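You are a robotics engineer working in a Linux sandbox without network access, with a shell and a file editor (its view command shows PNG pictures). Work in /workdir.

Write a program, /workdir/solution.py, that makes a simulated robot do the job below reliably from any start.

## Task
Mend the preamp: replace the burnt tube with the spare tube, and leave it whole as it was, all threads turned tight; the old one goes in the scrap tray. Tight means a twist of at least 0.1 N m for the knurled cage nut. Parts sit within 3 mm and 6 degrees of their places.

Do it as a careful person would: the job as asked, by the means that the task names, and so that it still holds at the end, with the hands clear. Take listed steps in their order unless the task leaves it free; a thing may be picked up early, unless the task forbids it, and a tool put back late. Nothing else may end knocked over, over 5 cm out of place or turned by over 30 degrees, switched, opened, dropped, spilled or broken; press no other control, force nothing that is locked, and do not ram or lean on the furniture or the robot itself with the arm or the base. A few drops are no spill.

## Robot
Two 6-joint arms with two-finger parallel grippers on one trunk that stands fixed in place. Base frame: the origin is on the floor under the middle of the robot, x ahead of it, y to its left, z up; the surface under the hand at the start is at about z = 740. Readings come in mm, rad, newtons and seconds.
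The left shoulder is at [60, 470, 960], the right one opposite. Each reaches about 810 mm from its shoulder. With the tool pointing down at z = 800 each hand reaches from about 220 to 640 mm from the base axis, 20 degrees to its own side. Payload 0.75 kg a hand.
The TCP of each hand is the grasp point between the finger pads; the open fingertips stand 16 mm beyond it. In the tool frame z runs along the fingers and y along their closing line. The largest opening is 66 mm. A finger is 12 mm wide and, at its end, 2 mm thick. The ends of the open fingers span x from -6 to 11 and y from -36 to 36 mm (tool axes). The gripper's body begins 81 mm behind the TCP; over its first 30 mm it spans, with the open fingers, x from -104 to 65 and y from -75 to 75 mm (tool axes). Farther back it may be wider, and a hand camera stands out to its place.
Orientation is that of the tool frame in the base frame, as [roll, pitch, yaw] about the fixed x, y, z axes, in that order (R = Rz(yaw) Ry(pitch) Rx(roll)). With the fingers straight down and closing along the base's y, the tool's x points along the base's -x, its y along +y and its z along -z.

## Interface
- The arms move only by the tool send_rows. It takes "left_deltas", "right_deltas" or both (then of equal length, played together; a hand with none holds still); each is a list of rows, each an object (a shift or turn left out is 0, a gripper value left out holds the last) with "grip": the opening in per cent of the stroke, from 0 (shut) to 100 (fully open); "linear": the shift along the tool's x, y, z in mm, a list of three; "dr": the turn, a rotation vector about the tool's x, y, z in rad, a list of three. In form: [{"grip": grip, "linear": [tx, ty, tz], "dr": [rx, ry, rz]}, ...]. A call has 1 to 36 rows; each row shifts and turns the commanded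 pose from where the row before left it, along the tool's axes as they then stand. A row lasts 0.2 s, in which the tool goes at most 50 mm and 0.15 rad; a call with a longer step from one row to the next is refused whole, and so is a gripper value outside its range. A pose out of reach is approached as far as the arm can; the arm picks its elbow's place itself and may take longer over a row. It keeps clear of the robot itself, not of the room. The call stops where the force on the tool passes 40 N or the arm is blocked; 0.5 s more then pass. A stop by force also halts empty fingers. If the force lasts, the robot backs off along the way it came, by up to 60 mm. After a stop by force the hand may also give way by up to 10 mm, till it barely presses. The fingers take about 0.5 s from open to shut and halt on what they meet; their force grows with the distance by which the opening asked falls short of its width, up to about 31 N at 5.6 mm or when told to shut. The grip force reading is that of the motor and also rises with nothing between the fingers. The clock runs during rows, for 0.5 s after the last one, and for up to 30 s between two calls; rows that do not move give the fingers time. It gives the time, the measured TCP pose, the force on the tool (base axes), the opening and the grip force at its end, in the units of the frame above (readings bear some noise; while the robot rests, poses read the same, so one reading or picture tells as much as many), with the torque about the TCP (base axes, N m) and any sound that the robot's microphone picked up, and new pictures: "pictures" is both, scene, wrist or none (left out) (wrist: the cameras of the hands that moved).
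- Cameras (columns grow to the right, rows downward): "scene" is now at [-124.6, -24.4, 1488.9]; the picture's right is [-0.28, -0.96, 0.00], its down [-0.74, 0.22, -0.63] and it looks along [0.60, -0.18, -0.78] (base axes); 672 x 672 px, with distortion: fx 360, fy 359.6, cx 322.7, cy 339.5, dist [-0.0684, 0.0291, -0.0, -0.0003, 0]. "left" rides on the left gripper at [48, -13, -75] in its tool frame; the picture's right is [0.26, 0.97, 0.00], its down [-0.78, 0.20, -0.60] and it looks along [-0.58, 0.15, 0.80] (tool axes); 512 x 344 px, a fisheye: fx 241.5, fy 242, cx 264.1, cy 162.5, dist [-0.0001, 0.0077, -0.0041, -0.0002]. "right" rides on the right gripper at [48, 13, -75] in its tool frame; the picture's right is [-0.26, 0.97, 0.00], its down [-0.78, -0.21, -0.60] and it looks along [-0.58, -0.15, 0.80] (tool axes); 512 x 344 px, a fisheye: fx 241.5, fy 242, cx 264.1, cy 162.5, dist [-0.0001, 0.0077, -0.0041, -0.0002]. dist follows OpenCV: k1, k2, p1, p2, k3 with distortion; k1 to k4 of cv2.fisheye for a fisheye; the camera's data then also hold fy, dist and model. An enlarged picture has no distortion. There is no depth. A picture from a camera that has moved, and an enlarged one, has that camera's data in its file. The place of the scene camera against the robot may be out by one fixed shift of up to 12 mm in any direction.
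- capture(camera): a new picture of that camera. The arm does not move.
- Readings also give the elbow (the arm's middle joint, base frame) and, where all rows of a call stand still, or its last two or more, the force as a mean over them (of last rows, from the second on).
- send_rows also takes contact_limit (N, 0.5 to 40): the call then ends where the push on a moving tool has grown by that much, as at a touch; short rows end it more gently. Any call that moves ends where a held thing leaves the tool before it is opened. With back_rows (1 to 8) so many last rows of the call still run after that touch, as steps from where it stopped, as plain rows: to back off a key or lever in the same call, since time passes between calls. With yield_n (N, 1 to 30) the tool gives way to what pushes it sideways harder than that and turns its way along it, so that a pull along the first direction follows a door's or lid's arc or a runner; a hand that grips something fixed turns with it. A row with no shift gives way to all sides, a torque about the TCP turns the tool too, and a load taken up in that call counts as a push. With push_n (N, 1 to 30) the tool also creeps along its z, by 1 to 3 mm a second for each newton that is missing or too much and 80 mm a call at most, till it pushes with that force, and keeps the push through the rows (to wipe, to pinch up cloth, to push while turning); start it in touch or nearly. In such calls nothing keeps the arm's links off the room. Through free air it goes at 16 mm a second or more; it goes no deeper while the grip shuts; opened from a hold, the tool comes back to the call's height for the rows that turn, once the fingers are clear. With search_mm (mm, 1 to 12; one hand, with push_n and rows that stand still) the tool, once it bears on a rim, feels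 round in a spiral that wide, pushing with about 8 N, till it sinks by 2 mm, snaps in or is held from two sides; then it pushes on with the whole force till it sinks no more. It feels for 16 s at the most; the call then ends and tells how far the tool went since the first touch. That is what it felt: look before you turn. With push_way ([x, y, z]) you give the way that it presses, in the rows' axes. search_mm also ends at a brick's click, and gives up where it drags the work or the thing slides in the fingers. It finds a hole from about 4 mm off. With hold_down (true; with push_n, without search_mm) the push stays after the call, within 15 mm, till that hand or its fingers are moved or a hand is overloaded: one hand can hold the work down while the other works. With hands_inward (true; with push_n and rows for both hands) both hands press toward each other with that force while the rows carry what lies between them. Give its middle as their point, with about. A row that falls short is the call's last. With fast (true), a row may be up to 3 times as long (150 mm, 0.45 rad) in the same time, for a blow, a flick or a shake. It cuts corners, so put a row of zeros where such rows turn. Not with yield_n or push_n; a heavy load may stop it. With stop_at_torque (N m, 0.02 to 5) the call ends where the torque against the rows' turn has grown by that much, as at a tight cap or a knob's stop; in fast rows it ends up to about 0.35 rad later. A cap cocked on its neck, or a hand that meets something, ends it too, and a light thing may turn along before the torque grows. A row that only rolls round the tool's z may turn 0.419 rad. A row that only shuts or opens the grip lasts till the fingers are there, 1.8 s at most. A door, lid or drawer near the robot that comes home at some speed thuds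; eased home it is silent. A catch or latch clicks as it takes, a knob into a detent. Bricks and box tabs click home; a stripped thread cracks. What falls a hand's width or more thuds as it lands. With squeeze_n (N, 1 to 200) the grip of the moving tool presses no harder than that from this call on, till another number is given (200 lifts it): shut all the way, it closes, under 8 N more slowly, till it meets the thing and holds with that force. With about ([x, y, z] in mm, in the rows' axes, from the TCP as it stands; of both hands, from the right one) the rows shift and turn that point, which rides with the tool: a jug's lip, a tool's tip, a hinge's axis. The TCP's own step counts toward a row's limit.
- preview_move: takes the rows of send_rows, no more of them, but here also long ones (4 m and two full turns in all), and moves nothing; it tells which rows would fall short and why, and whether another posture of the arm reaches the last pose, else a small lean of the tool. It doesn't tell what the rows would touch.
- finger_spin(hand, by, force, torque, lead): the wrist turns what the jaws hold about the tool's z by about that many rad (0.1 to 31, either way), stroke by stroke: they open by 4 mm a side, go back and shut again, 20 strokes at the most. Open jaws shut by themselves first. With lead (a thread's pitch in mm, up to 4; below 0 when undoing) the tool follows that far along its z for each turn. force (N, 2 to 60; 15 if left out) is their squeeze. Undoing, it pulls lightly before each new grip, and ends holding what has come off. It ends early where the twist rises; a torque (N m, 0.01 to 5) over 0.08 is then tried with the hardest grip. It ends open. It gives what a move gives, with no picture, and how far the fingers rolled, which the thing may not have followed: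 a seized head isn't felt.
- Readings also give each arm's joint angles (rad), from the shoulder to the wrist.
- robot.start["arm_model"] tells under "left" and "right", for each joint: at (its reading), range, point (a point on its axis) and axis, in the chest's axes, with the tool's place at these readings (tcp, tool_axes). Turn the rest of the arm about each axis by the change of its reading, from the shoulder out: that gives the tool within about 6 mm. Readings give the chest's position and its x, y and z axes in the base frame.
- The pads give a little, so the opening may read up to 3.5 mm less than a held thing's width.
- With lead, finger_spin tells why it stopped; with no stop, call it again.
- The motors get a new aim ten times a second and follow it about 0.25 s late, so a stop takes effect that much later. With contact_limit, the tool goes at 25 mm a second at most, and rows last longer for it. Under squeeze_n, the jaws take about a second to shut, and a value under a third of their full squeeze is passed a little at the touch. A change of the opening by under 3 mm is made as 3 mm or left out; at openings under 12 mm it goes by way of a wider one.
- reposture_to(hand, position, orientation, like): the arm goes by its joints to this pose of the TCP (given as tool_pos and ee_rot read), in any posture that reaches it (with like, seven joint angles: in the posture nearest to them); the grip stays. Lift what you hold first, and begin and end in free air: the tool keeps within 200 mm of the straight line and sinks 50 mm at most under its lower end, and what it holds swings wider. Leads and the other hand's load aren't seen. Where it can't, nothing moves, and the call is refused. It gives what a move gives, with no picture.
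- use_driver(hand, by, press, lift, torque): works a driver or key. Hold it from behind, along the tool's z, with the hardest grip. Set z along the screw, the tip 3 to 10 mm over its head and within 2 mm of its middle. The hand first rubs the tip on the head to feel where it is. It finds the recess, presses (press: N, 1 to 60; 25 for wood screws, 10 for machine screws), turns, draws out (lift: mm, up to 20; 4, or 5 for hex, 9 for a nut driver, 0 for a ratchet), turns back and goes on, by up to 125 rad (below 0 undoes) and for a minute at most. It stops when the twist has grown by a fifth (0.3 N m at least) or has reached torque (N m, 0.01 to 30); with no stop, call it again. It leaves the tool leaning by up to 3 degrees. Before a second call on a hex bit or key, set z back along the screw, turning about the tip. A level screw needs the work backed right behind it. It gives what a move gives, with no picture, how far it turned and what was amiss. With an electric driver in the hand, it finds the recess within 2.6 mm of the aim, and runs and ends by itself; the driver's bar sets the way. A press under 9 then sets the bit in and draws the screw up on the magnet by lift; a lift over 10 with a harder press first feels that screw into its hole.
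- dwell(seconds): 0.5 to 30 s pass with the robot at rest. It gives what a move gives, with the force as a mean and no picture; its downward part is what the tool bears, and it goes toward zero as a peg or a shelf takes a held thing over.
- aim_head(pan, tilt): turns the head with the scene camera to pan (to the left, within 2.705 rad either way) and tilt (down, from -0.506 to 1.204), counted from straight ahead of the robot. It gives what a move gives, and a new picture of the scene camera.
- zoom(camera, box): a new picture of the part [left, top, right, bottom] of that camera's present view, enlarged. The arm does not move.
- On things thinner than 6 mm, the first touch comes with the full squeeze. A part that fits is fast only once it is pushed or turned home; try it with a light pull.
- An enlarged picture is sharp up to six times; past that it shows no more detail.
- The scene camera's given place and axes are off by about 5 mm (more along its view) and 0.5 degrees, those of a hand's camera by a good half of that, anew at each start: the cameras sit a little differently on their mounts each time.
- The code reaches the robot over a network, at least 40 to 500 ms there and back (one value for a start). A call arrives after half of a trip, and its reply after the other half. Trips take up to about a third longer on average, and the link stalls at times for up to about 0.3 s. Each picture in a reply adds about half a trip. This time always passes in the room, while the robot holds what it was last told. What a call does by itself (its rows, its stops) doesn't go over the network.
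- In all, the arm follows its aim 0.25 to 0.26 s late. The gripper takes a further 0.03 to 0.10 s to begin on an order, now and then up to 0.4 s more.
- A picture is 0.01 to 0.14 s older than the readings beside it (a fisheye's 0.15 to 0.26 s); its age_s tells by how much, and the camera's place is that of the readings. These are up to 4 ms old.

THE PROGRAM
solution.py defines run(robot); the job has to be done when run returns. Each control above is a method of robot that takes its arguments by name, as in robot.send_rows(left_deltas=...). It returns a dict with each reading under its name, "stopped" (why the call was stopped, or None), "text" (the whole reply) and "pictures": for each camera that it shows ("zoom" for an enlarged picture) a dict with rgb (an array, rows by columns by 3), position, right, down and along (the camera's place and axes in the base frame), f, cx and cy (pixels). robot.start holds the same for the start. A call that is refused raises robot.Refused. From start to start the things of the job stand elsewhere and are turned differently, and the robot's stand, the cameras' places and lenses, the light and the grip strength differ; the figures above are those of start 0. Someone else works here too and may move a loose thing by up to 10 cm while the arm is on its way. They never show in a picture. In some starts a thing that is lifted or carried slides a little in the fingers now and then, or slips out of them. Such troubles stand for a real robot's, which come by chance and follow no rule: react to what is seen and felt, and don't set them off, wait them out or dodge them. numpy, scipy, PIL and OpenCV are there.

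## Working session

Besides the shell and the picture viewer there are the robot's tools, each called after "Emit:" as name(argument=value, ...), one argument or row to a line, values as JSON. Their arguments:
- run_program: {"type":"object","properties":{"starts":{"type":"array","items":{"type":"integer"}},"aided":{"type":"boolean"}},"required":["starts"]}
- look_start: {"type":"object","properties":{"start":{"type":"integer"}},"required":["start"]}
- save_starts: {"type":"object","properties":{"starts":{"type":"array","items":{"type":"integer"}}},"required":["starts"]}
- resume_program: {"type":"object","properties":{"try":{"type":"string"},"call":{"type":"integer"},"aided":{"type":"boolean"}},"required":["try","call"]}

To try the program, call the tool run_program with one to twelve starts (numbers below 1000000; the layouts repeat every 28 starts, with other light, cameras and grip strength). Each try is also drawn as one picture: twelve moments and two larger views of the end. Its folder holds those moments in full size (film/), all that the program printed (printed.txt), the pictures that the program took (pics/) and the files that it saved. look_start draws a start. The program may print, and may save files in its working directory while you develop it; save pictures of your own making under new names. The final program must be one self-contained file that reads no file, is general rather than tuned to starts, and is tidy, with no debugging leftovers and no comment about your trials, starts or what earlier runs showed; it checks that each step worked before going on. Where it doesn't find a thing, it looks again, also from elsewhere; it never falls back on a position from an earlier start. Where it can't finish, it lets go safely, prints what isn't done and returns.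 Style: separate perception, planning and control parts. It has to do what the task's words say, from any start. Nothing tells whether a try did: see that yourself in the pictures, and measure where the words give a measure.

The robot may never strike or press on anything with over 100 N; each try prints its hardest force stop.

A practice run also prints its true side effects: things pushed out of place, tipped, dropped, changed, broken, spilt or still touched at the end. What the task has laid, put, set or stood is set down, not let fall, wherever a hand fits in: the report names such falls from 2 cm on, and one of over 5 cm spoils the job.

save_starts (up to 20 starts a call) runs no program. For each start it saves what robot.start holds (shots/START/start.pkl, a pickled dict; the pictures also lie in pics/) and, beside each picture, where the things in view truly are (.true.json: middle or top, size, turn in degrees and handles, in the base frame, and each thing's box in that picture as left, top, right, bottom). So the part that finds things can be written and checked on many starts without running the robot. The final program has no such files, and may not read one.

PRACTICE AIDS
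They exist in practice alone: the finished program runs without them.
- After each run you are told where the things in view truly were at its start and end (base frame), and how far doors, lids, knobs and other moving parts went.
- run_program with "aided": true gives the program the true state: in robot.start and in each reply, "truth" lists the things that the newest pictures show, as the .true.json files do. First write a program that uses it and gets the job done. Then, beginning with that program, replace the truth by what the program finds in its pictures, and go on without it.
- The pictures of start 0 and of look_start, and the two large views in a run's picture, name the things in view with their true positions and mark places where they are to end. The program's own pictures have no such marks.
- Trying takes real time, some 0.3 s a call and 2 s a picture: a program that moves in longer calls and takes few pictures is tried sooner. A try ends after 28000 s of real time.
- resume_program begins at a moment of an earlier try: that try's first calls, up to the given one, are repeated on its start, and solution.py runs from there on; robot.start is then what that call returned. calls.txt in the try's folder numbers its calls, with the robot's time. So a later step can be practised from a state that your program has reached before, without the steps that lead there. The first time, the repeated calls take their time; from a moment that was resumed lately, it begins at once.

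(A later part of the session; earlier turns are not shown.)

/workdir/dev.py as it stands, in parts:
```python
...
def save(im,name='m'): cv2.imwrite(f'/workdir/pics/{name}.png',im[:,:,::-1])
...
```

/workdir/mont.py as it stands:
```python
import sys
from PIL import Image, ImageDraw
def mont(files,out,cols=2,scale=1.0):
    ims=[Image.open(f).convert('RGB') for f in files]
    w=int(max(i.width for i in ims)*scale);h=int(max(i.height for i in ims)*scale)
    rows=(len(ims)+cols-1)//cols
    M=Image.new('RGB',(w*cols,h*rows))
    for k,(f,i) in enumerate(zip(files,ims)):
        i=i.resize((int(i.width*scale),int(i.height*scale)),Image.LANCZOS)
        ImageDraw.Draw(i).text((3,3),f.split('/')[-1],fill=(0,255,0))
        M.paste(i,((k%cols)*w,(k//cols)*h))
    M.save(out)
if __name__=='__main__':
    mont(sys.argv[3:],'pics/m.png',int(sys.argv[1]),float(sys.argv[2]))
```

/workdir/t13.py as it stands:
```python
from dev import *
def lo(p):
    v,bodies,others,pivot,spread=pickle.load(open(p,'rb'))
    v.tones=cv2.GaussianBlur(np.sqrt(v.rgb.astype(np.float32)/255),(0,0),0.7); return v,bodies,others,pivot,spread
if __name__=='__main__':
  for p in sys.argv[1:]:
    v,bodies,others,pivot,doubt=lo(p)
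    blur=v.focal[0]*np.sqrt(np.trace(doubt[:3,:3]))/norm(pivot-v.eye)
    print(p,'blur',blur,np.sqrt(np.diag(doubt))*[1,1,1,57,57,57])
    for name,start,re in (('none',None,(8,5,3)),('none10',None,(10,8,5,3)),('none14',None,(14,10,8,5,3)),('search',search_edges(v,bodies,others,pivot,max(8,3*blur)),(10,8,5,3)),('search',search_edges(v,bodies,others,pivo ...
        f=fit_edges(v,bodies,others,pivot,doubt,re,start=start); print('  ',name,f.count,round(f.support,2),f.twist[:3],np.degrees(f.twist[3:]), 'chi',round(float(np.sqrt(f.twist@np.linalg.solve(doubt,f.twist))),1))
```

```bash
cd /workdir/runs/031_start3 && ls | head -150 | tr '\n' ' '; cd /workdir; python mont.py 3 0.7 runs/031_start3/fit545.jpg runs/031_start3/fit30[5-9].jpg runs/031_start3/fit31[0-4].jpg; sed -n '/===== fit spare/,/#345/p' runs/031_start3/printed.txt | cut -c1-200
```

```text
calls.txt ck_002.pkl ck_065.pkl ck_142.pkl ck_209.pkl ck_230.pkl ck_253.pkl ck_283.pkl ck_385.pkl ck_391.pkl ck_453.pkl ck_489.pkl ck_540.pkl ck_545.pkl ck_550.pkl ck_556.pkl ck_561.pkl ck_567.pkl ck_572.pkl ck_578.pkl film film.png fit008.jpg fit008.pkl fit011.jpg fit011.pkl fit012.jpg fit012.pkl fit013.jpg fit013.pkl fit014.jpg fit014.pkl fit015.jpg fit015.pkl fit016.jpg fit016.pkl fit023.jpg fit023.pkl fit026.jpg fit026.pkl fit029.jpg fit029.pkl fit037.jpg fit037.pkl fit040.jpg fit040.pkl fit043.jpg fit043.pkl fit045.jpg fit045.pkl fit046.jpg fit046.pkl fit047.jpg fit047.pkl fit048.jpg fit048.pkl fit052.jpg fit052.pkl fit053.jpg fit053.pkl fit054.jpg fit054.pkl fit055.jpg fit055.pkl fit065.jpg fit065.pkl fit069.jpg fit069.pkl fit072.jpg fit072.pkl fit134.jpg fit134.pkl fit138.jpg fit138.pkl fit147.jpg fit147.pkl fit150.jpg fit150.pkl fit201.jpg fit201.pkl fit205.jpg fit205.pkl fit215.jpg fit215.pkl fit218.jpg fit218.pkl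 fit223.jpg fit223.pkl fit226.jpg fit226.pkl fit236.jpg fit236.pkl fit239.jpg fit239.pkl fit246.jpg fit246.pkl fit249.jpg fit249.pkl fit261.jpg fit261.pkl fit264.jpg fit264.pkl fit274.jpg fit274.pkl fit277.jpg fit277.pkl fit278.jpg fit278.pkl fit290.jpg fit290.pkl fit293.jpg fit293.pkl fit299.jpg fit299.pkl fit303.jpg fit303.pkl fit304.jpg fit304.pkl fit307.jpg fit307.pkl fit308.jpg fit308.pkl fit322.jpg fit322.pkl fit323.jpg fit323.pkl fit334.jpg fit334.pkl fit335.jpg fit335.pkl fit346.jpg fit346.pkl fit347.jpg fit347.pkl fit360.jpg fit360.pkl fit361.jpg fit361.pkl fit375.jpg fit375.pkl fit376.jpg fit376.pkl fit391.jpg fit391.pkl fit396.jpg fit396.pkl fit397.jpg fit397.pkl fit400.jpg fit400.pkl ===== fit spare tube
CHECKPOINT 283 call 283 t 464.9
  #285 t466 plan_carry spare tube l 3.3: [339.  55. 761.] lean 13 az -95 camup e1.1 r-0.1 -> [442.  62. 842.] lean 80 az 179 camdn e1.6 r-1.8
  #287 t473 go right [ 250. -550. 1080.] miss [-1.6  0.5 -3.1] [ 0.5  0.6 -0.4] q [-0.39 -0.47  1.96 -0.01  1.63 -0.41]
  #288 t478 go left [339.  55. 816.] miss [0.3 1.2 0.1] [-0.3 -0.1 -0.1] q [ 1.    0.84  1.09 -0.11  1.43 -0.71]
   fit#290 locate n=120 s=0.65 [ 0.8 -0.3 -1. ] [ 0.5 -0.   2. ]
   fit#290 locate n=120 s=0.65 [-1.2  3.7 -1. ] [ 0.5 -0.   2. ]
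   fit#290 register n=118 s=0.64 [ 0.  -0.1 -1. ] [0.2 0.  0. ]
  #290 t480 locate True [spare tube: est-true [ 0.7  0.7 -0.4] tilt 92.5/93 yaw -92.9/-8.0 true [348.0, 63.0, 754.0]]
  #291 t481 glide True miss [ 0.8 -0.4  2. ] [ 0.2 -0.2 -0.1] F [ 2.8 -5.1  4.2]
   fit#293 register n=129 s=0.65 [-0.2 -0.   0.4] [ 0.1 -0.   0.2]
  #293 t482 locate True [spare tube: est-true [ 0.6  0.6 -0.4] tilt 92.5/93 yaw -92.6/-8.0 true [348.0, 63.0, 754.0]]
  #294 t484 glide True miss [ 0.  -0.6  1.3] [-0.1  0.   0.1] F [-10.5  18.1   4.6]
  #295 t486 settle [ 0.8 -0.1 -0. ] [-0.2 -0.4  0.1]
  #296 t487 clasp open 25.1 sq 19.9 [spare tube: est-true [ 1.6  0.6 -0.4] tilt 92.5/92 yaw -92.6/-7.0 true [347.0, 63.0, 754.0]]
  #297 t489 glide True miss [-0.1 -0.1 -2.1] [ 0.1  0.1 -0. ] F [ 0.5  0.3 -8.6]
   fit#299 measure_hold n=110 s=0.81 [-0.  -0.1  0.3] [ 1.2 -0.   0. ]
  #299 t490 measure_hold True open 25.0 [spare tube: est-true [ 0.6  0.7 -0. ] tilt 93.6/92 yaw -92.5/-7.0 true [348.0, 63.0, 801.0]]
  #301 t500 go left [441.  63. 887.] miss [ 0.4  0.2 -1.9] [-0.1 -0.4  0. ] q [ 1.11  0.74  1.65 -1.78  1.18  2.3 ]
   fit#303 measure_hold n=27 s=0.65 [-0.1 -0.  -0.2] [ 0.  -1.2 -0. ]
  #303 t501 measure_hold True open 25.0 [spare tube: est-true [-2.7 -1.7 -2.4] tilt 0.8/2 yaw -0.6/154.0 true [459.0, 61.0, 879.0]]
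   fit#304 register n=100 s=0.58 [-2.7 -1.5 -3.9] [-0.2  0.5 -0.4]
  #305 t503 glide True miss [-0.2  1.9  1.5] [0.1 0.  0.1] F [-7.6 12.6  6.6]
   fit#307 measure_hold n=32 s=0.74 [-0.1 -0.4 -0.1] [-0.3  0.1 -0.1]
  #307 t505 measure_hold True open 25.0 [spare tube: est-true [-0.  -0.7  0.7] tilt 0.5/1 yaw -0.7/154.0 true [457.0, 58.0, 845.0]]
   fit#308 register n=157 s=0.66 [ 0.2 -0.2  0.8] [ 0.2 -0.4  0.3]
  #313 t511 settle [-0.2 -0.  -1.2] [ 0.  -0.1 -0.1]
  #314 t513 glide True miss [ -0.3   1.  -10.1] [ 0.3  1.1 -0.2] F [-9.  15.5 13.9]
  #315 t514 press [-0. -0. -4.] -> -0.0 open 25.0 F [ 0.1 -1.2 15.6]
  #316 t516 press [-0. -0. -8.] -> 0.1 open 25.0 F [-1.3 -4.3 20.8]
  #317 t517 press [ -0.  -0. -11.] -> 2.3 open 25.2 F [-4.6  2.2 26.2]
  #318 t518 press [ -0.  -0. -14.] -> 10.7 open 25.3 F [  6.6 -11.5  23.5]
  #319 t520 press_home False [-2.1 -0.2 -2.8] [ 0.1 -0.2 -1.4]
  #320 t521 glide True miss [ 1.7 -0.9  8.4] [ 0.1 -0.7  0.4] F [-0.5  0.2 -8.6]
   fit#322 measure_hold n=36 s=0.68 [-2.1  0.2  2.9] [-0.4 -0.3 -0. ]
  #322 t522 measure_hold True open 25.3 [spare tube: est-true [-2.6 -1.1 -1.4] tilt 0.6/3 yaw -0.8/155.0 true [456.0, 62.0, 844.0]]
   fit#323 register n=155 s=0.69 [-0.1 -0.4 -0.3] [ 0.1 -0.2  0.1]
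  #325 t525 settle [-0.3  0.1  1.3] [-0.   0.   0.2]
  #326 t527 glide True miss [-0.9  2.4 -9.6] [ 0.3  1.3 -0. ] F [-5.7 13.4 12.1]
  #327 t528 press [-0. -0. -4.] -> -0.0 open 25.3 F [ 2.7 -3.7 12.6]
  #328 t530 press [-0. -0. -8.] -> 0.0 open 25.3 F [ 0.   2.1 22.3]
  #329 t531 press [ -0.  -0. -11.] -> 0.4 open 25.4 F [-1.4  5.  28.6]
  #330 t532 press [ -0.  -0. -14.] -> 3.1 open 26.0 F [-1.7  4.2 32.3]
  #331 t533 press_home False [ 1.1 -3.   5.4] [-0.9 -0.8  0. ]
  #332 t534 glide True miss [0.7 0.7 5.5] [-0.4 -0.6  0. ] F [  6.7 -14.8 -11.8]
   fit#334 measure_hold n=44 s=0.68 [-1.  -0.   3.5] [-0.4  0.4 -0.1]
  #334 t536 measure_hold True open 25.6 [spare tube: est-true [-3.9 -0.5 -1.6] tilt 1.0/3 yaw -0.5/156.0 true [459.0, 60.0, 847.0]]
   fit#335 register n=167 s=0.71 [ 0.1 -0.3  0.2] [ 0.1 -0.3  0.1]
  #337 t538 settle [-0.   0.1  1. ] [ 0.   0.  -0.2]
  #338 t540 glide True miss [-0.6  0.3 -8.3] [ 0.   1.2 -0.3] F [-4.3 10.5 11. ]
  #339 t542 press [-0. -0. -4.] -> 0.0 open 25.6 F [-0.9  4.6 17.3]
  #340 t543 press [-0. -0. -8.] -> -0.0 open 25.6 F [ 1.6 -2.2 23. ]
  #341 t544 press [ -0.  -0. -11.] -> 0.5 open 25.7 F [ 3.1 -5.4 25.1]
  #342 t546 press [ -0.  -0. -14.] -> 2.0 open 25.9 F [-0.2  3.1 33.1]
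  #343 t547 press_home False [ 1.2 -1.4  6. ] [-0.7 -0.8 -0.1]
  #344 t548 glide True miss [ 3.2 -1.9  8. ] [-0.2 -0.7  0. ] F [  6.1 -11.4 -11.3]
   fit#346 measure_hold n=46 s=0.71 [-0.2 -0.2  2.4] [-0. -1.  0.]
  #346 t549 measure_hold True open 25.9 [spare tube: est-true [-4.5 -0.1 -2.4] tilt 0.3/4 yaw -0.4/156.0 true [458.0, 62.0, 845.0]]
   fit#347 register n=175 s=0.69 [-0.1  0.1 -0.5] [ 0.1 -0.   0. ]
  #351 t554 settle [-0.  -0.1 -0.6] [0.1 0.2 0. ]
  #352 t556 glide True miss [-2.6  2.8 -8.7] [0.7 1.3 0.1] F [-7.5 11.8 11.3]
  #353 t558 press [-0. -0. -4.] -> 0.0 open 25.9 F [ 0.7 -5.  13.9]
  #354 t559 press [-0. -0. -8.] -> -0.0 open 25.9 F [-3.5  8.2 23.1]
  #355 t560 press [ -0.  -0. -11.] -> -0.2 open 25.9 F [-2.5  6.4 27.7]
  #356 t562 press [ -0.  -0. -14.] -> 0.5 open 25.9 F [ 0.2 -2.1 32.5]
  #357 t563 press_home False [ 4.6 -3.7  8.3] [-0.9 -1.1 -0.3]
  #358 t564 glide True miss [-0.5 -0.5  5.7] [-0.4 -0.6 -0.2] F [  5.4 -10.7 -11.3]
   fit#360 measure_hold n=47 s=0.73 [ 1.6 -0.   0.5] [0.3 3.5 0.1]
  #360 t565 measure_hold True open 25.9 [spare tube: est-true [-3.2 -0.3 -1.5] tilt 4.1/2 yaw 0.0/156.0 true [462.0, 61.0, 844.0]]
   fit#361 register n=178 s=0.70 [ 0.2 -0.3 -0.2] [ 0.1 -0.1 -0. ]
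  #366 t571 settle [-0.3 -0.2  1.2] [-0.  -0.1 -0.2]
  #367 t573 glide True miss [-0.   1.8 -8.7] [0.5 0.6 0.1] F [-4.6 12.3 11.5]
  #368 t575 press [-0. -0. -4.] -> 0.1 open 25.9 F [-3.7  9.9 18.4]
  #369 t576 press [-0. -0. -8.] -> -0.1 open 25.9 F [-3.6  5.4 22.6]
  #370 t577 press [ -0.  -0. -11.] -> -0.0 open 25.9 F [-4.   9.7 31.2]
  #371 t578 press [ -0.  -0. -14.] -> 0.0 open 25.9 F [-2.2 -0.1 34.1]
  #372 t580 press_home False [ 0.6 -1.5  8.7] [-0.6 -0.8 -0.3]
  #373 t581 glide True miss [ 0.7 -1.   7. ] [-0.9 -0.6 -0.2] F [  3.5  -9.3 -10.6]
   fit#375 measure_hold n=46 s=0.79 [ 0.2 -0.1  0.2] [ 0.  -0.1  0. ]
  #375 t582 measure_hold True open 25.9 [spare tube: est-true [-3.5 -1.2 -1.3] tilt 1.0/2 yaw -0.2/156.0 true [460.0, 62.0, 842.0]]
   fit#376 register n=145 s=0.70 [-0.1 -0.3 -0.4] [0. 0. 0.]
  #379 t586 settle [-0.3  0.1  0.1] [0.1 0.  0.1]
  #380 t588 glide True miss [-0.3  1.5 -9.4] [0.8 0.8 0.1] F [-5.6 13.9 11.7]
  #381 t589 press [-0. -0. -4.] -> 0.0 open 25.9 F [ 0.5 -3.  13.2]
  #382 t591 press [-0. -0. -8.] -> -0.0 open 25.9 F [ 2.9 -6.8 18.3]
  #383 t592 press [ -0.  -0. -11.] -> 0.1 open 25.9 F [ 3.5 -1.6 25.4]
  #384 t593 press [ -0.  -0. -14.] -> 0.1 open 25.9 F [ 3.8 -5.5 29.8]
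  #385 t594 press_home False [ 0.6 -3.6  9.2] [-1.7 -1.  -0.2]
Setback while trying to fit the spare tube: the spare tube does not go home.
===== recover
CHECKPOINT 385 call 385 t 594.5
  #387 t606 go left [ 250.  550. 1080.] miss [ 1.8  0.9 -1.2] [-0.5  0.5  0.1] q [-0.38 -0.47  1.95  0.01  1.69 -0.47]
   fit#391 find_preamp n=887 s=0.63 [ 1.3 -1.9 -0.6] [-0.  -0.  -0.5]
  #391 t608 find_preamp True [449.26  62.39 740.  ] yaw -0.53 offset [-7.87  2.34  0.  ] fix [-7.3  1.2  5.6] [-0.1 -0.6  0. ]
===== fit spare tube
CHECKPOINT 391 call 391 t 608.0
  #394 t620 go left [443.  63. 877.] miss [2.7 2.  2.2] [ 0.1 -0.8 -0.1] q [ 1.12  0.79  1.63 -1.79  1.2   2.32]
   fit#396 measure_hold n=56 s=0.72 [ 0.2  0.1 -0. ] [0.1 0.6 0. ]
  #396 t622 measure_hold True open 25.9 [spare tube: est-true [-3.2 -0.5 -1.8] tilt 1.3/1 yaw -0.5/156.0 true [458.0, 58.0, 875.0]]
   fit#397 register n=124 s=0.76 [-1.1 -0.2 -0.4] [ 0.  -0.  -0.2]
  #398 t624 glide True miss [ 0.7  0.2 -0. ] [ 0.2 -0.1  0. ] F [-7.7 13.5  7.7]
   fit#400 measure_hold n=50 s=0.79 [0.2 0.  0.2] [-0.  -0.2 -0. ]
  #400 t625 measure_hold True open 25.9 [spare tube: est-true [-2.9 -0.8 -1.4] tilt 0.4/2 yaw -0.8/156.0 true [459.0, 60.0, 849.0]]
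   fit#401 register n=155 s=0.65 [ 0.9  0.1 -0. ] [ 0.1 -0.   0.1]
  #408 t633 settle [-0.5  0.6 -0.2] [ 0.3 -0.2  0.3]
  #409 t636 glide True miss [-2.  2. -9.] [0.6 0.8 0. ] F [-5.8 13.5 13.8]
  #410 t637 press [-0. -0. -4.] -> -0.0 open 25.9 F [ 0.  -2.2 15.3]
  #411 t638 press [-0. -0. -8.] -> 0.0 open 25.9 F [-1.5 -3.3 22.3]
  #412 t640 press [ -0.  -0. -11.] -> -0.2 open 25.9 F [ 2.6 -7.7 24.9]
  #413 t641 press [ -0.  -0. -14.] -> 0.1 open 25.9 F [-0.4 -4.2 31.2]
  #414 t642 press_home False [ 2.9 -3.   9. ] [-0.9 -0.9 -0.5]
  #415 t643 glide True miss [-0.2 -3.3  7.5] [-0.6 -0.7 -0.4] F [  6.8 -12.9 -12.3]
   fit#417 measure_hold n=48 s=0.80 [0.5 0.  0.2] [0.2 1.1 0. ]
  #417 t644 measure_hold True open 25.9 [spare tube: est-true [-3.5 -0.3 -0.8] tilt 2.1/1 yaw -0.1/157.0 true [460.0, 64.0, 841.0]]
   fit#418 register n=141 s=0.69 [ 0.2 -0.1 -0.1] [-0.  -0.   0.1]
  #420 t647 settle [-0.1 -0.1 -0.8] [ 0.1  0.3 -0.3]
  #421 t650 glide True miss [-1.9  4.1 -9.3] [0.9 0.9 0.2] F [-4.1  6.1  9.9]
  #422 t651 press [-0. -0. -4.] -> -0.0 open 25.9 F [ 3.4 -8.8 13.1]
  #423 t652 press [-0. -0. -8.] -> 0.1 open 25.9 F [ 3.5 -5.8 19.6]
  #424 t653 press [ -0.  -0. -11.] -> -0.0 open 25.9 F [  2.9 -10.1  24. ]
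  #425 t655 press [ -0.  -0. -14.] -> 0.0 open 25.9 F [ 4.4 -7.9 31.4]
  #426 t656 press_home False [ 2.8 -5.1  9.2] [-1.3 -1.3 -0.8]
  #427 t657 glide True miss [ 2.  -0.7  7.6] [-0.6 -0.5 -0.2] F [  7.5 -12.9 -12.5]
   fit#429 measure_hold n=51 s=0.72 [0.6 0.1 0.5] [0.2 0.4 0. ]
  #429 t658 measure_hold True open 25.9 [spare tube: est-true [-2.5 -0.1 -0.7] tilt 1.2/1 yaw -0.3/156.0 true [457.0, 61.0, 841.0]]
   fit#430 register n=137 s=0.70 [ 0.4  0.2 -0.2] [ 0.  -0.   0.1]
  #434 t663 settle [ 0.  -0.5 -0.2] [-0.1 -0.2 -0. ]
  #435 t666 glide True miss [ 0.   2.4 -9.8] [0.7 1.  0.3] F [-6.  12.4 13. ]
  #436 t667 press [-0. -0. -4.] -> -0.0 open 25.9 F [ 0.7 -6.1 12.5]
  #437 t668 press [-0. -0. -8.] -> 0.0 open 25.9 F [-3.8  6.3 24.8]
  #438 t669 press [ -0.  -0. -11.] -> 0.1 open 25.9 F [-1.1 -1.5 26.9]
  #439 t671 press [ -0.  -0. -14.] -> -0.0 open 25.9 F [ 1.8 -5.1 29.3]
  #440 t672 press_home False [ 2.2 -3.1  9.7] [-0.6 -1.1 -0.6]
  #441 t673 glide True miss [-0.1 -1.4  5.3] [-0.5 -0.5 -0.3] F [  5.9 -12.4 -12. ]
   fit#443 measure_hold n=51 s=0.72 [0.3 0.1 0.3] [0.1 0.1 0. ]
  #443 t674 measure_hold True open 25.9 [spare tube: est-true [-2.5 -0.7 -0.6] tilt 0.8/1 yaw -0.2/156.0 true [459.0, 62.0, 843.0]]
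   fit#444 register n=144 s=0.69 [ 0.3 -0.3 -0.3] [-0. -0. -0.]
  #445 t676 settle [ 0.5 -0.   1.2] [ 0.1 -0.2 -0.1]
  #446 t678 glide True miss [ 0.6  0.1 -0.7] [0.2 0.3 0.3] F [-7.7 12.2 10.2]
  #447 t679 press [-0. -0. -4.] -> 0.1 open 25.9 F [ 2.  -4.8 11.9]
   #448 send_rows: None ['heard: snap']
  #448 t681 press [-0. -0. -8.] -> 1.1 open 25.9 F [ 2.9 -6.2 18.6]
  #449 t682 press_home True [-1.8 -0.5 -0.6] [ 0.  -0.2 -0.5]
  #451 t685 glide True miss [ 0.2 -0.7  4.2] [-0.5 -0.1 -0.1] F [  6.8 -13.  -10.8]
   fit#453 register n=131 s=0.77 [-0.2 -0.4 -0.1] [-0.1 -0.1  0.1]
   fit#453 measure_seat n=10 s=0.84 [-0.1  0.6 -0.9] [-0.   0.1 -0. ]
  #453 t686 measure_seat None [spare tube: est-true [-0.8 -0.2  0.5] tilt 0.0/0 yaw -0.5/156.0 true [457.0, 60.0, 830.0]]
===== fit clamp bar
CHECKPOINT 453 call 453 t 685.8
  #454 t686 plan_carry clamp bar l 0.1: [414. 372. 756.] lean 20 az -0 camup e1.7 r0.1 -> [448.  67. 879.] lean 20 az 89 camup e1.2 r0.3
  #456 t695 go left [414. 372. 811.] miss [ 1.4  0.4 -0.9] [-0.3  0.2 -0. ] q [0.22 0.56 1.68 0.1  1.28 0.09]
   fit#458 locate n=223 s=0.76 [ 1.  -0.3  1. ] [-0.  -0.1  0.1]
   fit#458 locate n=223 s=0.76 [-3.  -2.3  1. ] [-0.  -0.1  0.1]
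   fit#458 register n=223 s=0.76 [0.  0.  0.7] [-0.  -0.1  0. ]
  #458 t696 locate True [clamp bar: est-true [ 1.8 -1.4  0.5] tilt 0.0/0 yaw -90.3/180.0 true [416.0, 371.0, 744.0]]
  #459 t698 glide True miss [-0.9  0.7  0.2] [ 0.  -0.1 -0.1] F [-14.3   2.7   4.9]
   fit#461 register n=235 s=0.76 [0.6 0.1 0.5] [-0.  -0.1  0.1]
  #461 t699 locate True [clamp bar: est-true [ 2.  -1.3  0.5] tilt 0.0/0 yaw -90.2/180.0 true [416.0, 371.0, 744.0]]
  #462 t702 glide True miss [-0.4  0.1 -0.7] [0.2 0.3 0.1] F [ 1.3 -0.9  8.4]
  #462 t702 settle [-0.4  0.1 -0.7] [0.2 0.3 0.1]
  #463 t703 clasp open 23.1 sq 24.9 [clamp bar: est-true [ 2.  -1.3 -0.5] tilt 0.0/0 yaw -90.2/-180.0 true [416.0, 371.0, 745.0]]
  #464 t705 glide True miss [-0.8  0.7 -0.5] [-0.2  0.2 -0.1] F [-2.6  1.7 -8.9]
   fit#466 measure_hold n=209 s=0.73 [ 0.3 -0.1  0.4] [-0.3 -0.1 -0. ]
  #466 t706 measure_hold True open 23.1 [clamp bar: est-true [ 1.9 -0.3  0.3] tilt 0.4/0 yaw -90.1/-180.0 true [417.0, 369.0, 790.0]]
  #467 t712 go left [448.  67. 924.] miss [ 1.6  1.2 -0.4] [ 0.1 -0.1  0.1] q [0.69 0.65 1.09 0.32 1.22 2.07]
   fit#469 measure_hold n=207 s=0.80 [ 0.1 -0.1  0.4] [-0.2 -0.3 -0. ]
  #469 t713 measure_hold True open 23.1 [clamp bar: est-true [ 0.5  0.6 -0.7] tilt 0.3/1 yaw -0.7/-91.0 true [454.0, 58.0, 913.0]]
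   fit#470 register n=86 s=0.70 [ 1.2  0.3 -0. ] [-0.  -0.1  0. ]
  #471 t715 glide True miss [-0.7 -1.1  0.6] [ 0.2 -0.3 -0. ] F [ 3.  -2.8  5.2]
   fit#473 measure_hold n=209 s=0.73 [ 0. -0.  0.] [ 0.1 -0.3  0.1]
  #473 t716 measure_hold True open 23.1 [clamp bar: est-true [-0.1  0.4 -0.8] tilt 0.1/1 yaw -0.4/-90.0 true [458.0, 61.0, 893.0]]
   fit#474 register n=89 s=0.77 [-0.4  0.2  0.5] [-0.   0.1  0. ]
  #478 t721 settle [-0.4 -0.2  0.5] [ 0.1  0.  -0.1]
  #479 t724 glide True miss [ 0.4  0.4 -0.4] [0.3 0.1 0.2] F [ 5.  -3.1  5.1]
  #480 t726 press [-0. -0. -2.] -> 0.8 open 23.0 F [ 9.8 -8.7 12. ]
  #481 t727 press [-0. -0. -4.] -> 0.0 open 23.0 F [-1.8  1.7 10.2]
   fit#484 measure_hold n=204 s=0.79 [-0.   0.1  0.6] [-0.1 -0.2 -0. ]
  #484 t729 measure_hold True open 23.0 [clamp bar: est-true [ 0.4 -0.  -0.1] tilt 0.3/1 yaw -0.6/-90.0 true [456.0, 60.0, 868.0]]
   fit#485 register n=114 s=0.75 [-0.2 -0.2 -0. ] [-0.1  0.   0.1]
  #485 t729 press_home True [-0.4  0.1  0.4] [-0.2 -0.2 -0.1]
  #487 t733 glide True miss [-0.9  0.4  1. ] [-0.2 -0.1  0. ] F [-1.4  1.7 -8.8]
   fit#489 register n=179 s=0.81 [ 0.4 -0.  -0.2] [-0.  0. -0.]
   fit#489 measure_seat n=203 s=0.73 [-0.6  0.1  0.2] [-0.2 -0.2 -0.2]
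  #489 t734 measure_seat [-0.6  0.1  0.2] [-0.2 -0.2 -0.2] [clamp bar: est-true [ 1.  -0.  -0.5] tilt 0.0/0 yaw -0.5/-90.0 true [456.0, 60.0, 868.0]]
===== fit cage
CHECKPOINT 489 call 489 t 733.9
  #490 t734 plan_carry cage l 0.4: [416. 522. 839.] lean 30 az -0 camup e1.5 r-0.0 -> [449.  68. 890.] lean 30 az 90 camup e1.3 r0.5
  #492 t740 go left [416. 522. 894.] miss [ 1.2 -0.1 -0.6] [ 0.1  0.5 -0.4] q [-0.12  0.5   1.51 -0.03  1.68 -0.2 ]
   fit#494 locate n=426 s=0.92 [ 1.6 -2.   1.2] [-0.  -0.2 -0.4]
   fit#494 locate n=426 s=0.92 [-2.4 -2.   1.2] [-0.  -0.2 -0.4]
   fit#494 register n=424 s=0.92 [-0.2  0.   1.1] [-0.  -0.1  0. ]
  #494 t742 locate True [cage: est-true [ 1.7 -2.1  0.2] tilt 0.0/0 yaw -90.5/180.0 true [417.0, 520.0, 790.0]]
  #495 t744 glide True miss [-0.7  0.1  0.9] [ 0. -0.  0.] F [2.1 1.  5. ]
   fit#497 register n=308 s=0.93 [-0.1  0.1  0.4] [ 0.  -0.1  0. ]
  #497 t745 locate True [cage: est-true [ 1.6 -2.1  0.2] tilt 0.0/0 yaw -90.5/180.0 true [417.0, 520.0, 790.0]]
  #498 t747 glide True miss [ 0.3 -0.8 -1.1] [ 0.1 -0.1 -0.2] F [ 4.3 -0.6  4.9]
  #498 t747 settle [ 0.3 -0.8 -1.1] [ 0.1 -0.1 -0.2]
  #499 t748 clasp open 13.6 sq 25.0 [cage: est-true [ 2.6 -2.1  0.2] tilt 0.0/0 yaw -90.5/180.0 true [416.0, 520.0, 790.0]]
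  #500 t750 glide True miss [ 2.  -0.7 -1.8] [ 0.1 -0.1 -0.2] F [ -2.5  -0.1 -10.4]
   fit#502 measure_hold n=170 s=0.95 [ 0.2 -0.2  0.2] [ 0.  0. -0.]
  #502 t751 measure_hold True open 13.6 [cage: est-true [ 1.9 -1.6 -0.2] tilt 0.1/0 yaw -90.4/180.0 true [415.0, 520.0, 838.0]]
  #503 t759 go left [449.  68. 995.] miss [-0.6  1.8 -5.5] [0.4 0.6 0.2] q [0.64 0.54 1.08 0.47 1.25 2.01]
   fit#505 measure_hold n=172 s=0.89 [ 0.2  0.1 -0. ] [-0.1  0.4 -0.1]
  #505 t760 measure_hold True open 13.6 [cage: est-true [-0.5 -0.1  0.4] tilt 0.4/0 yaw -0.8/-91.0 true [458.0, 58.0, 950.0]]
   fit#506 register n=165 s=0.78 [ 0.2 -0.3 -0.1] [-0. -0.  0.]
  #507 t762 settle [ 0.2 -0.2  2.6] [ 0.1 -0.4  0.1]
  #508 t765 glide True miss [ 0.3 -0.6 -2.6] [ 0.1  0.3 -0.1] F [ 3.9 -1.8  3.3]
   fit#510 measure_hold n=183 s=0.58 [0.1 0.2 0. ] [-0.1  0.2  0. ]
  #510 t766 measure_hold True open 13.6 [cage: est-true [-0.3  0.4  0.3] tilt 0.2/1 yaw -0.3/-90.0 true [457.0, 60.0, 859.0]]
   fit#511 register n=140 s=0.53 [-0.4  0.6  0.2] [ 0.  -0.1 -0.1]
  #516 t773 settle [-0.   0.2 -1.3] [-0.1  0.   0.1]
  #517 t775 glide True miss [ -2.9   2.  -10.5] [ 1.   0.7 -0.4] F [ 8.9 -4.5 12.1]
  #518 t776 press [-0. -0. -4.] -> -0.0 open 13.6 F [ 3.5 -1.1 14.7]
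  #519 t778 press [-0. -0. -6.] -> -0.0 open 13.6 F [ 4.7 -2.  20.2]
   fit#522 measure_hold n=196 s=0.57 [-0.   0.1  0.1] [ 0.7  0.6 -0.1]
  #522 t780 measure_hold True open 13.6 [cage: est-true [-0.4  0.2  0.1] tilt 0.3/1 yaw 0.0/-90.0 true [461.0, 57.0, 852.0]]
   fit#523 register n=121 s=0.62 [-0.3  0.3 -0. ] [ 0.1 -0.1  0.1]
  #523 t780 press_home False [ 4.  -3.2 10.9] [-0.4 -0.1  0.4]
  #524 t782 glide True miss [-0.4  0.3  5.3] [-0.5 -0.3 -0.2] F [ 15.9 -10.6  -6.6]
   fit#526 measure_hold n=192 s=0.62 [ 0.1 -0.1 -0.1] [-0.4  0.1  0.1]
  #526 t783 measure_hold True open 13.6 [cage: est-true [ 0.6 -0.1 -0. ] tilt 0.4/1 yaw -0.3/-90.0 true [456.0, 60.0, 852.0]]
   fit#527 register n=125 s=0.52 [-0.  -0.1  0.3] [0. 0. 0.]
  #529 t786 settle [ 0.  -0.4  0.9] [-0.1  0.1  0.1]
  #530 t788 glide True miss [ 0.4 -0.2 -2.6] [ 0.4  0.3 -0. ] F [ 4.4 -2.   5.6]
  #531 t789 press [-0. -0. -4.] -> 2.7 open 13.6 F [ 3.5 -1.4  8.1]
  #532 t790 press [-0. -0. -6.] -> 0.1 open 13.6 F [ 15.9 -11.6  18.5]
   fit#535 measure_hold n=193 s=0.82 [ 0.1 -0.1 -0. ] [ 0.3  0.2 -0.3]
  #535 t792 measure_hold True open 13.6 [cage: est-true [-0.4 -0.1  0.1] tilt 0.4/1 yaw -0.3/-90.0 true [457.0, 60.0, 841.0]]
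   fit#536 register n=135 s=0.59 [-0.1 -0.   0.2] [-0.  0. -0.]
  #536 t792 press_home True [-0.1 -0.1 -0.3] [-0.3 -0.2  0.1]
  #538 t796 glide True miss [ 3.2 -3.   9.3] [-0.9 -0.7 -0.2] F [-0.5  1.8 -8.7]
   fit#540 register n=117 s=0.69 [ 0.1  0.2 -0.1] [ 0. -0. -0.]
   fit#540 measure_seat n=385 s=0.81 [-0.6  0.2 -0.1] [ 0.2  0.5 -0.1]
  #540 t797 measure_seat [-0.6  0.2 -0.1] [ 0.2  0.5 -0.1] [cage: est-true [ 1.  -0.2  0.2] tilt 0.0/0 yaw -0.4/-90.0 true [456.0, 60.0, 841.0]]
===== fasten left nut
CHECKPOINT 540 call 540 t 797.4
  #541 t797 plan_carry left nut l 0.6: [500. 284. 756.] lean 0 az -180 camdn e1.5 r0.0 -> [290.  75. 756.] lean 0 az -180 camdn e1.6 r0.0
  #543 t805 go left [500. 284. 811.] miss [0.6 0.9 1.6] [-0.3 -0.3  0.1] q [0.39 0.66 1.44 0.02 1.08 0.04]
   fit#545 locate n=94 s=0.44 [-0.1 -1.3  2.7] [ 0.1  0.3 -0.1]
   fit#545 locate n=94 s=0.44 [-0.1 -3.3  2.7] [ 0.1  0.3 -0.1]
   fit#545 register n=93 s=0.41 [ 0.8 -0.   0.7] [ 0.   0.1 -0. ]
  #545 t806 locate False [left nut: est-true [0.5 0.9 0. ] tilt 0.0/0 yaw -29.7/-139.0 true [507.0, 281.0, 746.0]]
Setback while trying to screw the left nut tight: the left nut is not where it was.
===== recover
CHECKPOINT 545 call 545 t 806.3
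  #546 t811 go left [ 250.  550. 1080.] miss [-3.2 -0.5 -0.3] [-0.1  0.2  0.4] q [-0.38 -0.45  1.94  0.02  1.69 -0.48]
   fit#550 find_preamp n=930 s=0.73 [0.8 2.  0.4] [ 0.  -0.1 -0.6]
  #550 t813 find_preamp True [448.92  62.35 740.  ] yaw -0.56 offset [-7.87  2.34  0.  ] fix [-6.5  1.2  5.9] [-0.1 -0.5  0. ]
===== fasten left nut
CHECKPOINT 550 call 550 t 813.1
   fit#552 search n=58 s=0.94 [2.5 2.5 0. ] [-0.  0. -0.]
  #552 t813 search left nut True [left nut: est-true [1.3 0.2 0. ] tilt 0.0/0 yaw -0.0/-139.0 true [507.0, 281.0, 746.0]]
  #552 t813 plan_carry left nut l 0.6: [501. 283. 756.] lean 0 az -180 camdn e1.4 r0.0 -> [290.  75. 756.] lean 0 az -180 camdn e1.6 r0.0
  #554 t820 go left [501. 283. 811.] miss [ 5.3 -0.4 -0.9] [-0.2 -0.4  0.1] q [0.39 0.65 1.46 0.02 1.08 0.03]
   fit#556 locate n=95 s=0.45 [-1.3 -0.6  3. ] [ 0.1  0.3 -0. ]
   fit#556 locate n=95 s=0.45 [ 0.7 -2.6  3. ] [ 0.1  0.3 -0. ]
   fit#556 register n=94 s=0.40 [ 0.9 -0.1  0.8] [0.  0.1 0. ]
  #556 t821 locate False [left nut: est-true [1.3 0.2 0. ] tilt 0.0/0 yaw -0.0/-139.0 true [507.0, 281.0, 746.0]]
Setback while trying to screw the left nut tight: the left nut is not where it was.
===== recover
CHECKPOINT 556 call 556 t 821.4
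  #557 t826 go left [ 250.  550. 1080.] miss [-2.7  2.2 -0.1] [0.1 0.4 0.1] q [-0.37 -0.46  1.94  0.02  1.69 -0.47]
   fit#561 find_preamp n=930 s=0.73 [ 1.2  2.1 -0.2] [ 0.  -0.  -0.6]
  #561 t828 find_preamp True [449.22  62.47 740.  ] yaw -0.56 offset [-7.87  2.34  0.  ] fix [-6.5  1.3  6.2] [-0.1 -0.5  0. ]
===== fasten left nut
CHECKPOINT 561 call 561 t 828.1
   fit#563 search n=58 s=0.93 [2.6 2.6 0. ] [-0.  0. -0.]
  #563 t828 search left nut True [left nut: est-true [1.5 0.3 0. ] tilt 0.0/0 yaw -0.0/-139.0 true [507.0, 281.0, 746.0]]
  #563 t828 plan_carry left nut l 0.6: [501. 283. 756.] lean 0 az -180 camdn e1.4 r0.0 -> [290.  75. 756.] lean 0 az -180 camdn e1.6 r0.0
  #565 t835 go left [501. 283. 811.] miss [ 0.  -2.1  3.9] [-0.2 -0.1 -0.2] q [0.38 0.66 1.44 0.02 1.07 0.03]
   fit#567 locate n=93 s=0.47 [-1.2 -0.7  1.9] [ 0.1  0.4 -0. ]
   fit#567 locate n=93 s=0.47 [0.7 1.3 2. ] [ 0.1  0.4 -0. ]
   fit#567 register n=93 s=0.45 [ 0.6 -0.1  0.6] [ 0.   0.1 -0.1]
  #567 t836 locate False [left nut: est-true [1.5 0.3 0. ] tilt 0.0/0 yaw -0.0/-139.0 true [507.0, 281.0, 746.0]]
Setback while trying to screw the left nut tight: the left nut is not where it was.
===== recover
CHECKPOINT 567 call 567 t 836.4
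  #568 t841 go left [ 250.  550. 1080.] miss [-2.  -1.5  0.4] [0.1 0.2 0.2] q [-0.39 -0.45  1.94  0.02  1.69 -0.49]
   fit#572 find_preamp n=930 s=0.73 [ 1.2  2.1 -0. ] [-0.  -0.  -0.6]
  #572 t843 find_preamp True [449.22  62.46 740.  ] yaw -0.56 offset [-7.87  2.34  0.  ] fix [-6.4  1.3  6.2] [-0.1 -0.5  0. ]
===== fasten left nut
CHECKPOINT 572 call 572 t 843.1
   fit#574 search n=58 s=0.92 [2.7 2.6 0. ] [-0.  0. -0.]
  #574 t843 search left nut True [left nut: est-true [1.5 0.3 0. ] tilt 0.0/0 yaw -0.0/-139.0 true [507.0, 281.0, 746.0]]
  #574 t843 plan_carry left nut l 0.6: [501. 283. 756.] lean 0 az -180 camdn e1.4 r0.0 -> [290.  75. 756.] lean 0 az -180 camdn e1.6 r0.0
  #576 t850 go left [501. 283. 811.] miss [0.8 0.6 1.8] [-0.1 -0.2 -0.1] q [0.39 0.66 1.44 0.02 1.08 0.03]
   fit#578 locate n=95 s=0.45 [-1.2 -0.7  2.2] [ 0.1  0.4 -0.1]
   fit#578 locate n=95 s=0.45 [ 0.8 -2.7  2.2] [ 0.1  0.4 -0.1]
   fit#578 register n=93 s=0.44 [ 0.6 -0.1  0.7] [ 0.   0.1 -0. ]
  #578 t851 locate False [left nut: est-true [1.5 0.3 0. ] tilt 0.0/0 yaw -0.0/-139.0 true [507.0, 281.0, 746.0]]
Setback while trying to screw the left nut tight: the left nut is not where it was.
===== leave
CHECKPOINT 578 call 578 t 851.4
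  #579 t856 go left [ 250.  550. 1080.] miss [ 0.4  0.7 -1.7] [-0.1  0.1  0.1] q [-0.38 -0.46  1.94  0.02  1.7  -0.47]
LEFT ['screw the left nut tight', 'screw the right nut tight'] t 855.7Traceback (most recent call last):
  File "/workdir/mont.py", line 14, in <module>
    mont(sys.argv[3:],'pics/m.png',int(sys.argv[1]),float(sys.argv[2]))
    ~~~~^^^^^^^^^^^^^^^^^^^^^^^^^^^^^^^^^^^^^^^^^^^^^^^^^^^^^^^^^^^^^^^
  File "/workdir/mont.py", line 4, in mont
    ims=[Image.open(f).convert('RGB') for f in files]
         ~~~~~~~~~~^^^
    fp = builtins.open(filename, "rb")
FileNotFoundError: [Errno 2] No such file or directory: 'runs/031_start3/fit31[0-4].jpg'
```

View /workdir/pics/m.png

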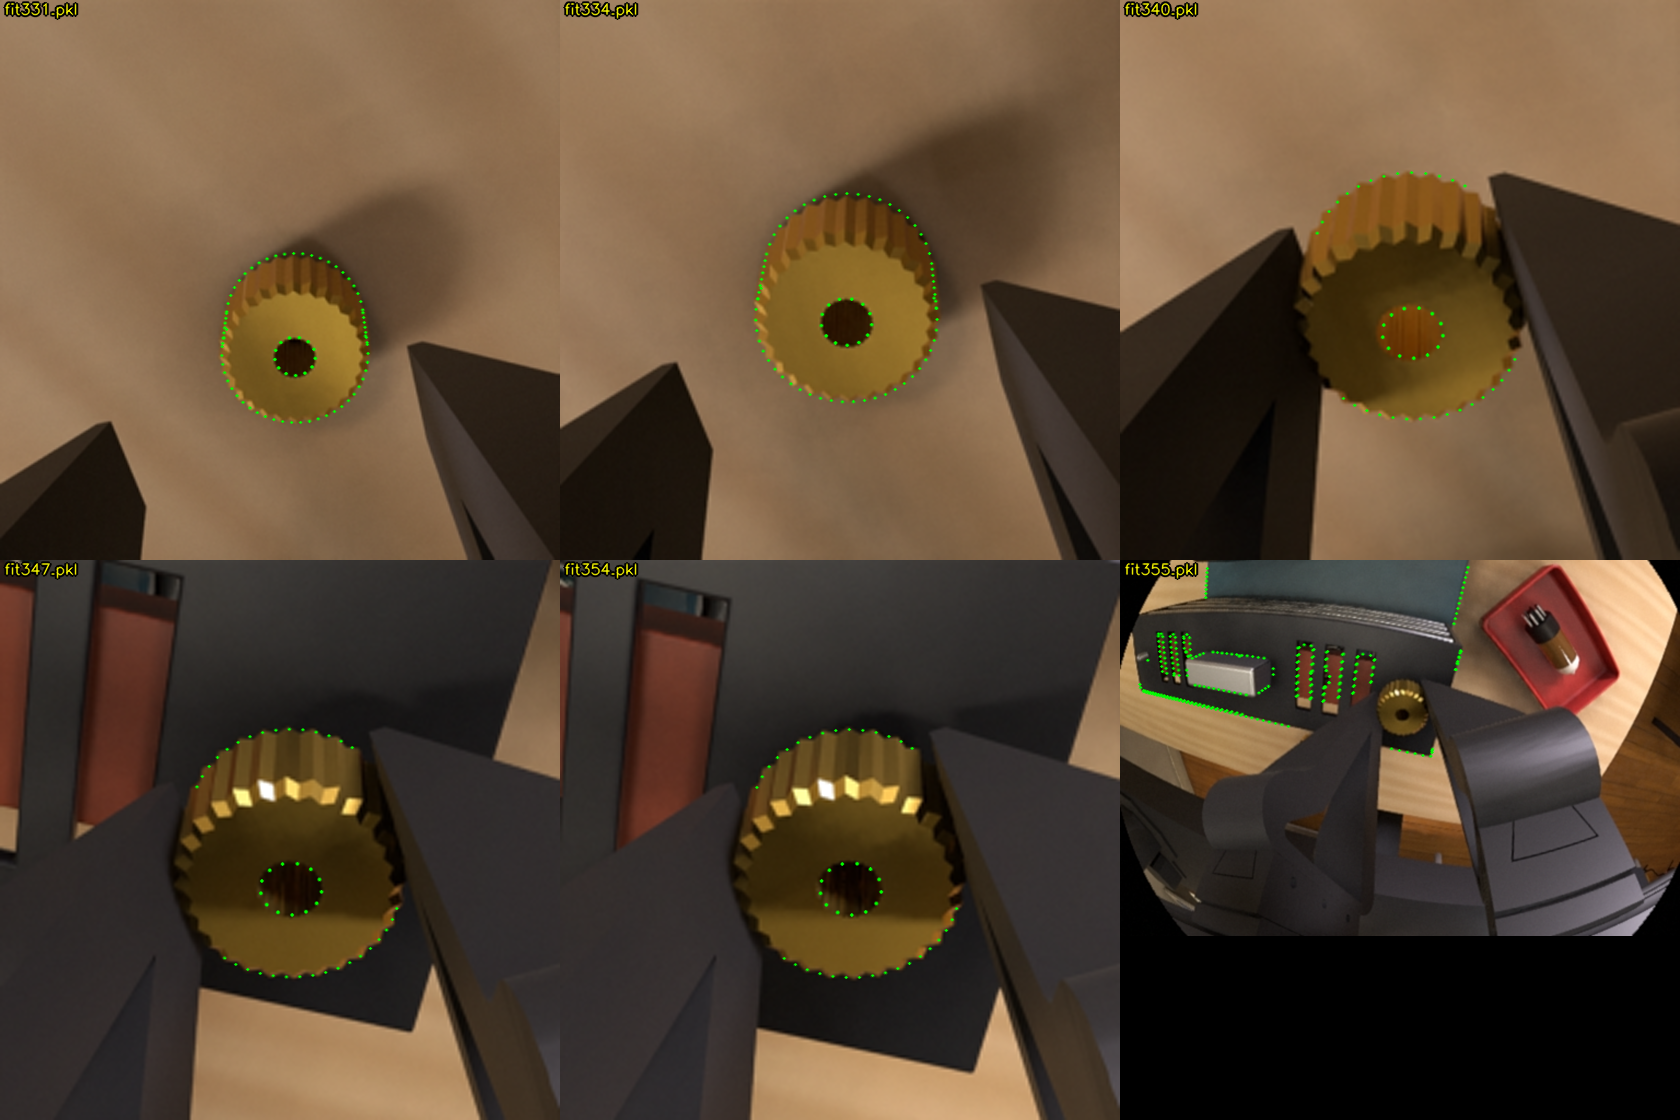

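```bash
cd /workdir; cat t15.py; cat > f.py <<'E'
import sys,glob,os
from PIL import Image
# python f.py RUN cols size n n n
run=glob.glob(f'/workdir/runs/{sys.argv[1]}*')[0]; cols=int(sys.argv[2]); S=int(sys.argv[3])
ims=[Image.open(f'{run}/fit{int(n):03}.jpg') for n in sys.argv[4:] if os.path.exists(f'{run}/fit{int(n):03}.jpg')]
ims=[i.resize((S,int(i.height*S/i.width)),Image.LANCZOS) for i in ims]; H=max(i.height for i in ims)
M=Image.new('RGB',(S*cols,H*(-(-len(ims)//cols))))
for k,i in enumerate(ims): M.paste(i,(k%cols*S,k//cols*H))
M.save('/workdir/pics/m.png')
E
python f.py 031_start3 3 520 545 299 307 308 346 443
```

```text
from t13 import *
def renew(bodies):
    out=[]
    for s,f in bodies:
        for c in (Preamp,Cage,Bar,Nut,Tube,Tray):
            if len(s)==len(c.solids) and type(s[0])==type(c.solids[0]) and np.allclose(s[0].bounds,c.solids[0].bounds,atol=1): s=c.solids
        out.append((s,f))
    return out
if __name__=='__main__':
  ims=[]
  for p in sys.argv[2:]:
    v,bodies,others,pivot,doubt=lo(p); bodies=renew(bodies); others=renew(others)
    f=fit_edges(v,bodies,others,pivot,doubt,(14,10,6,4,3)); print(p,f.count,round(f.support,2),f.twist[:3],np.degrees(f.twist[3:]),np.sqrt(np.diag(f.covariance))*[1,1,1,57,57,57])
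    ims.append(label(overlay(v,[(s,f.motion@fr) for s,fr in bodies],others,scale=560/v.width),p[-10:]))
  save(grid(ims,int(sys.argv[1])))
```

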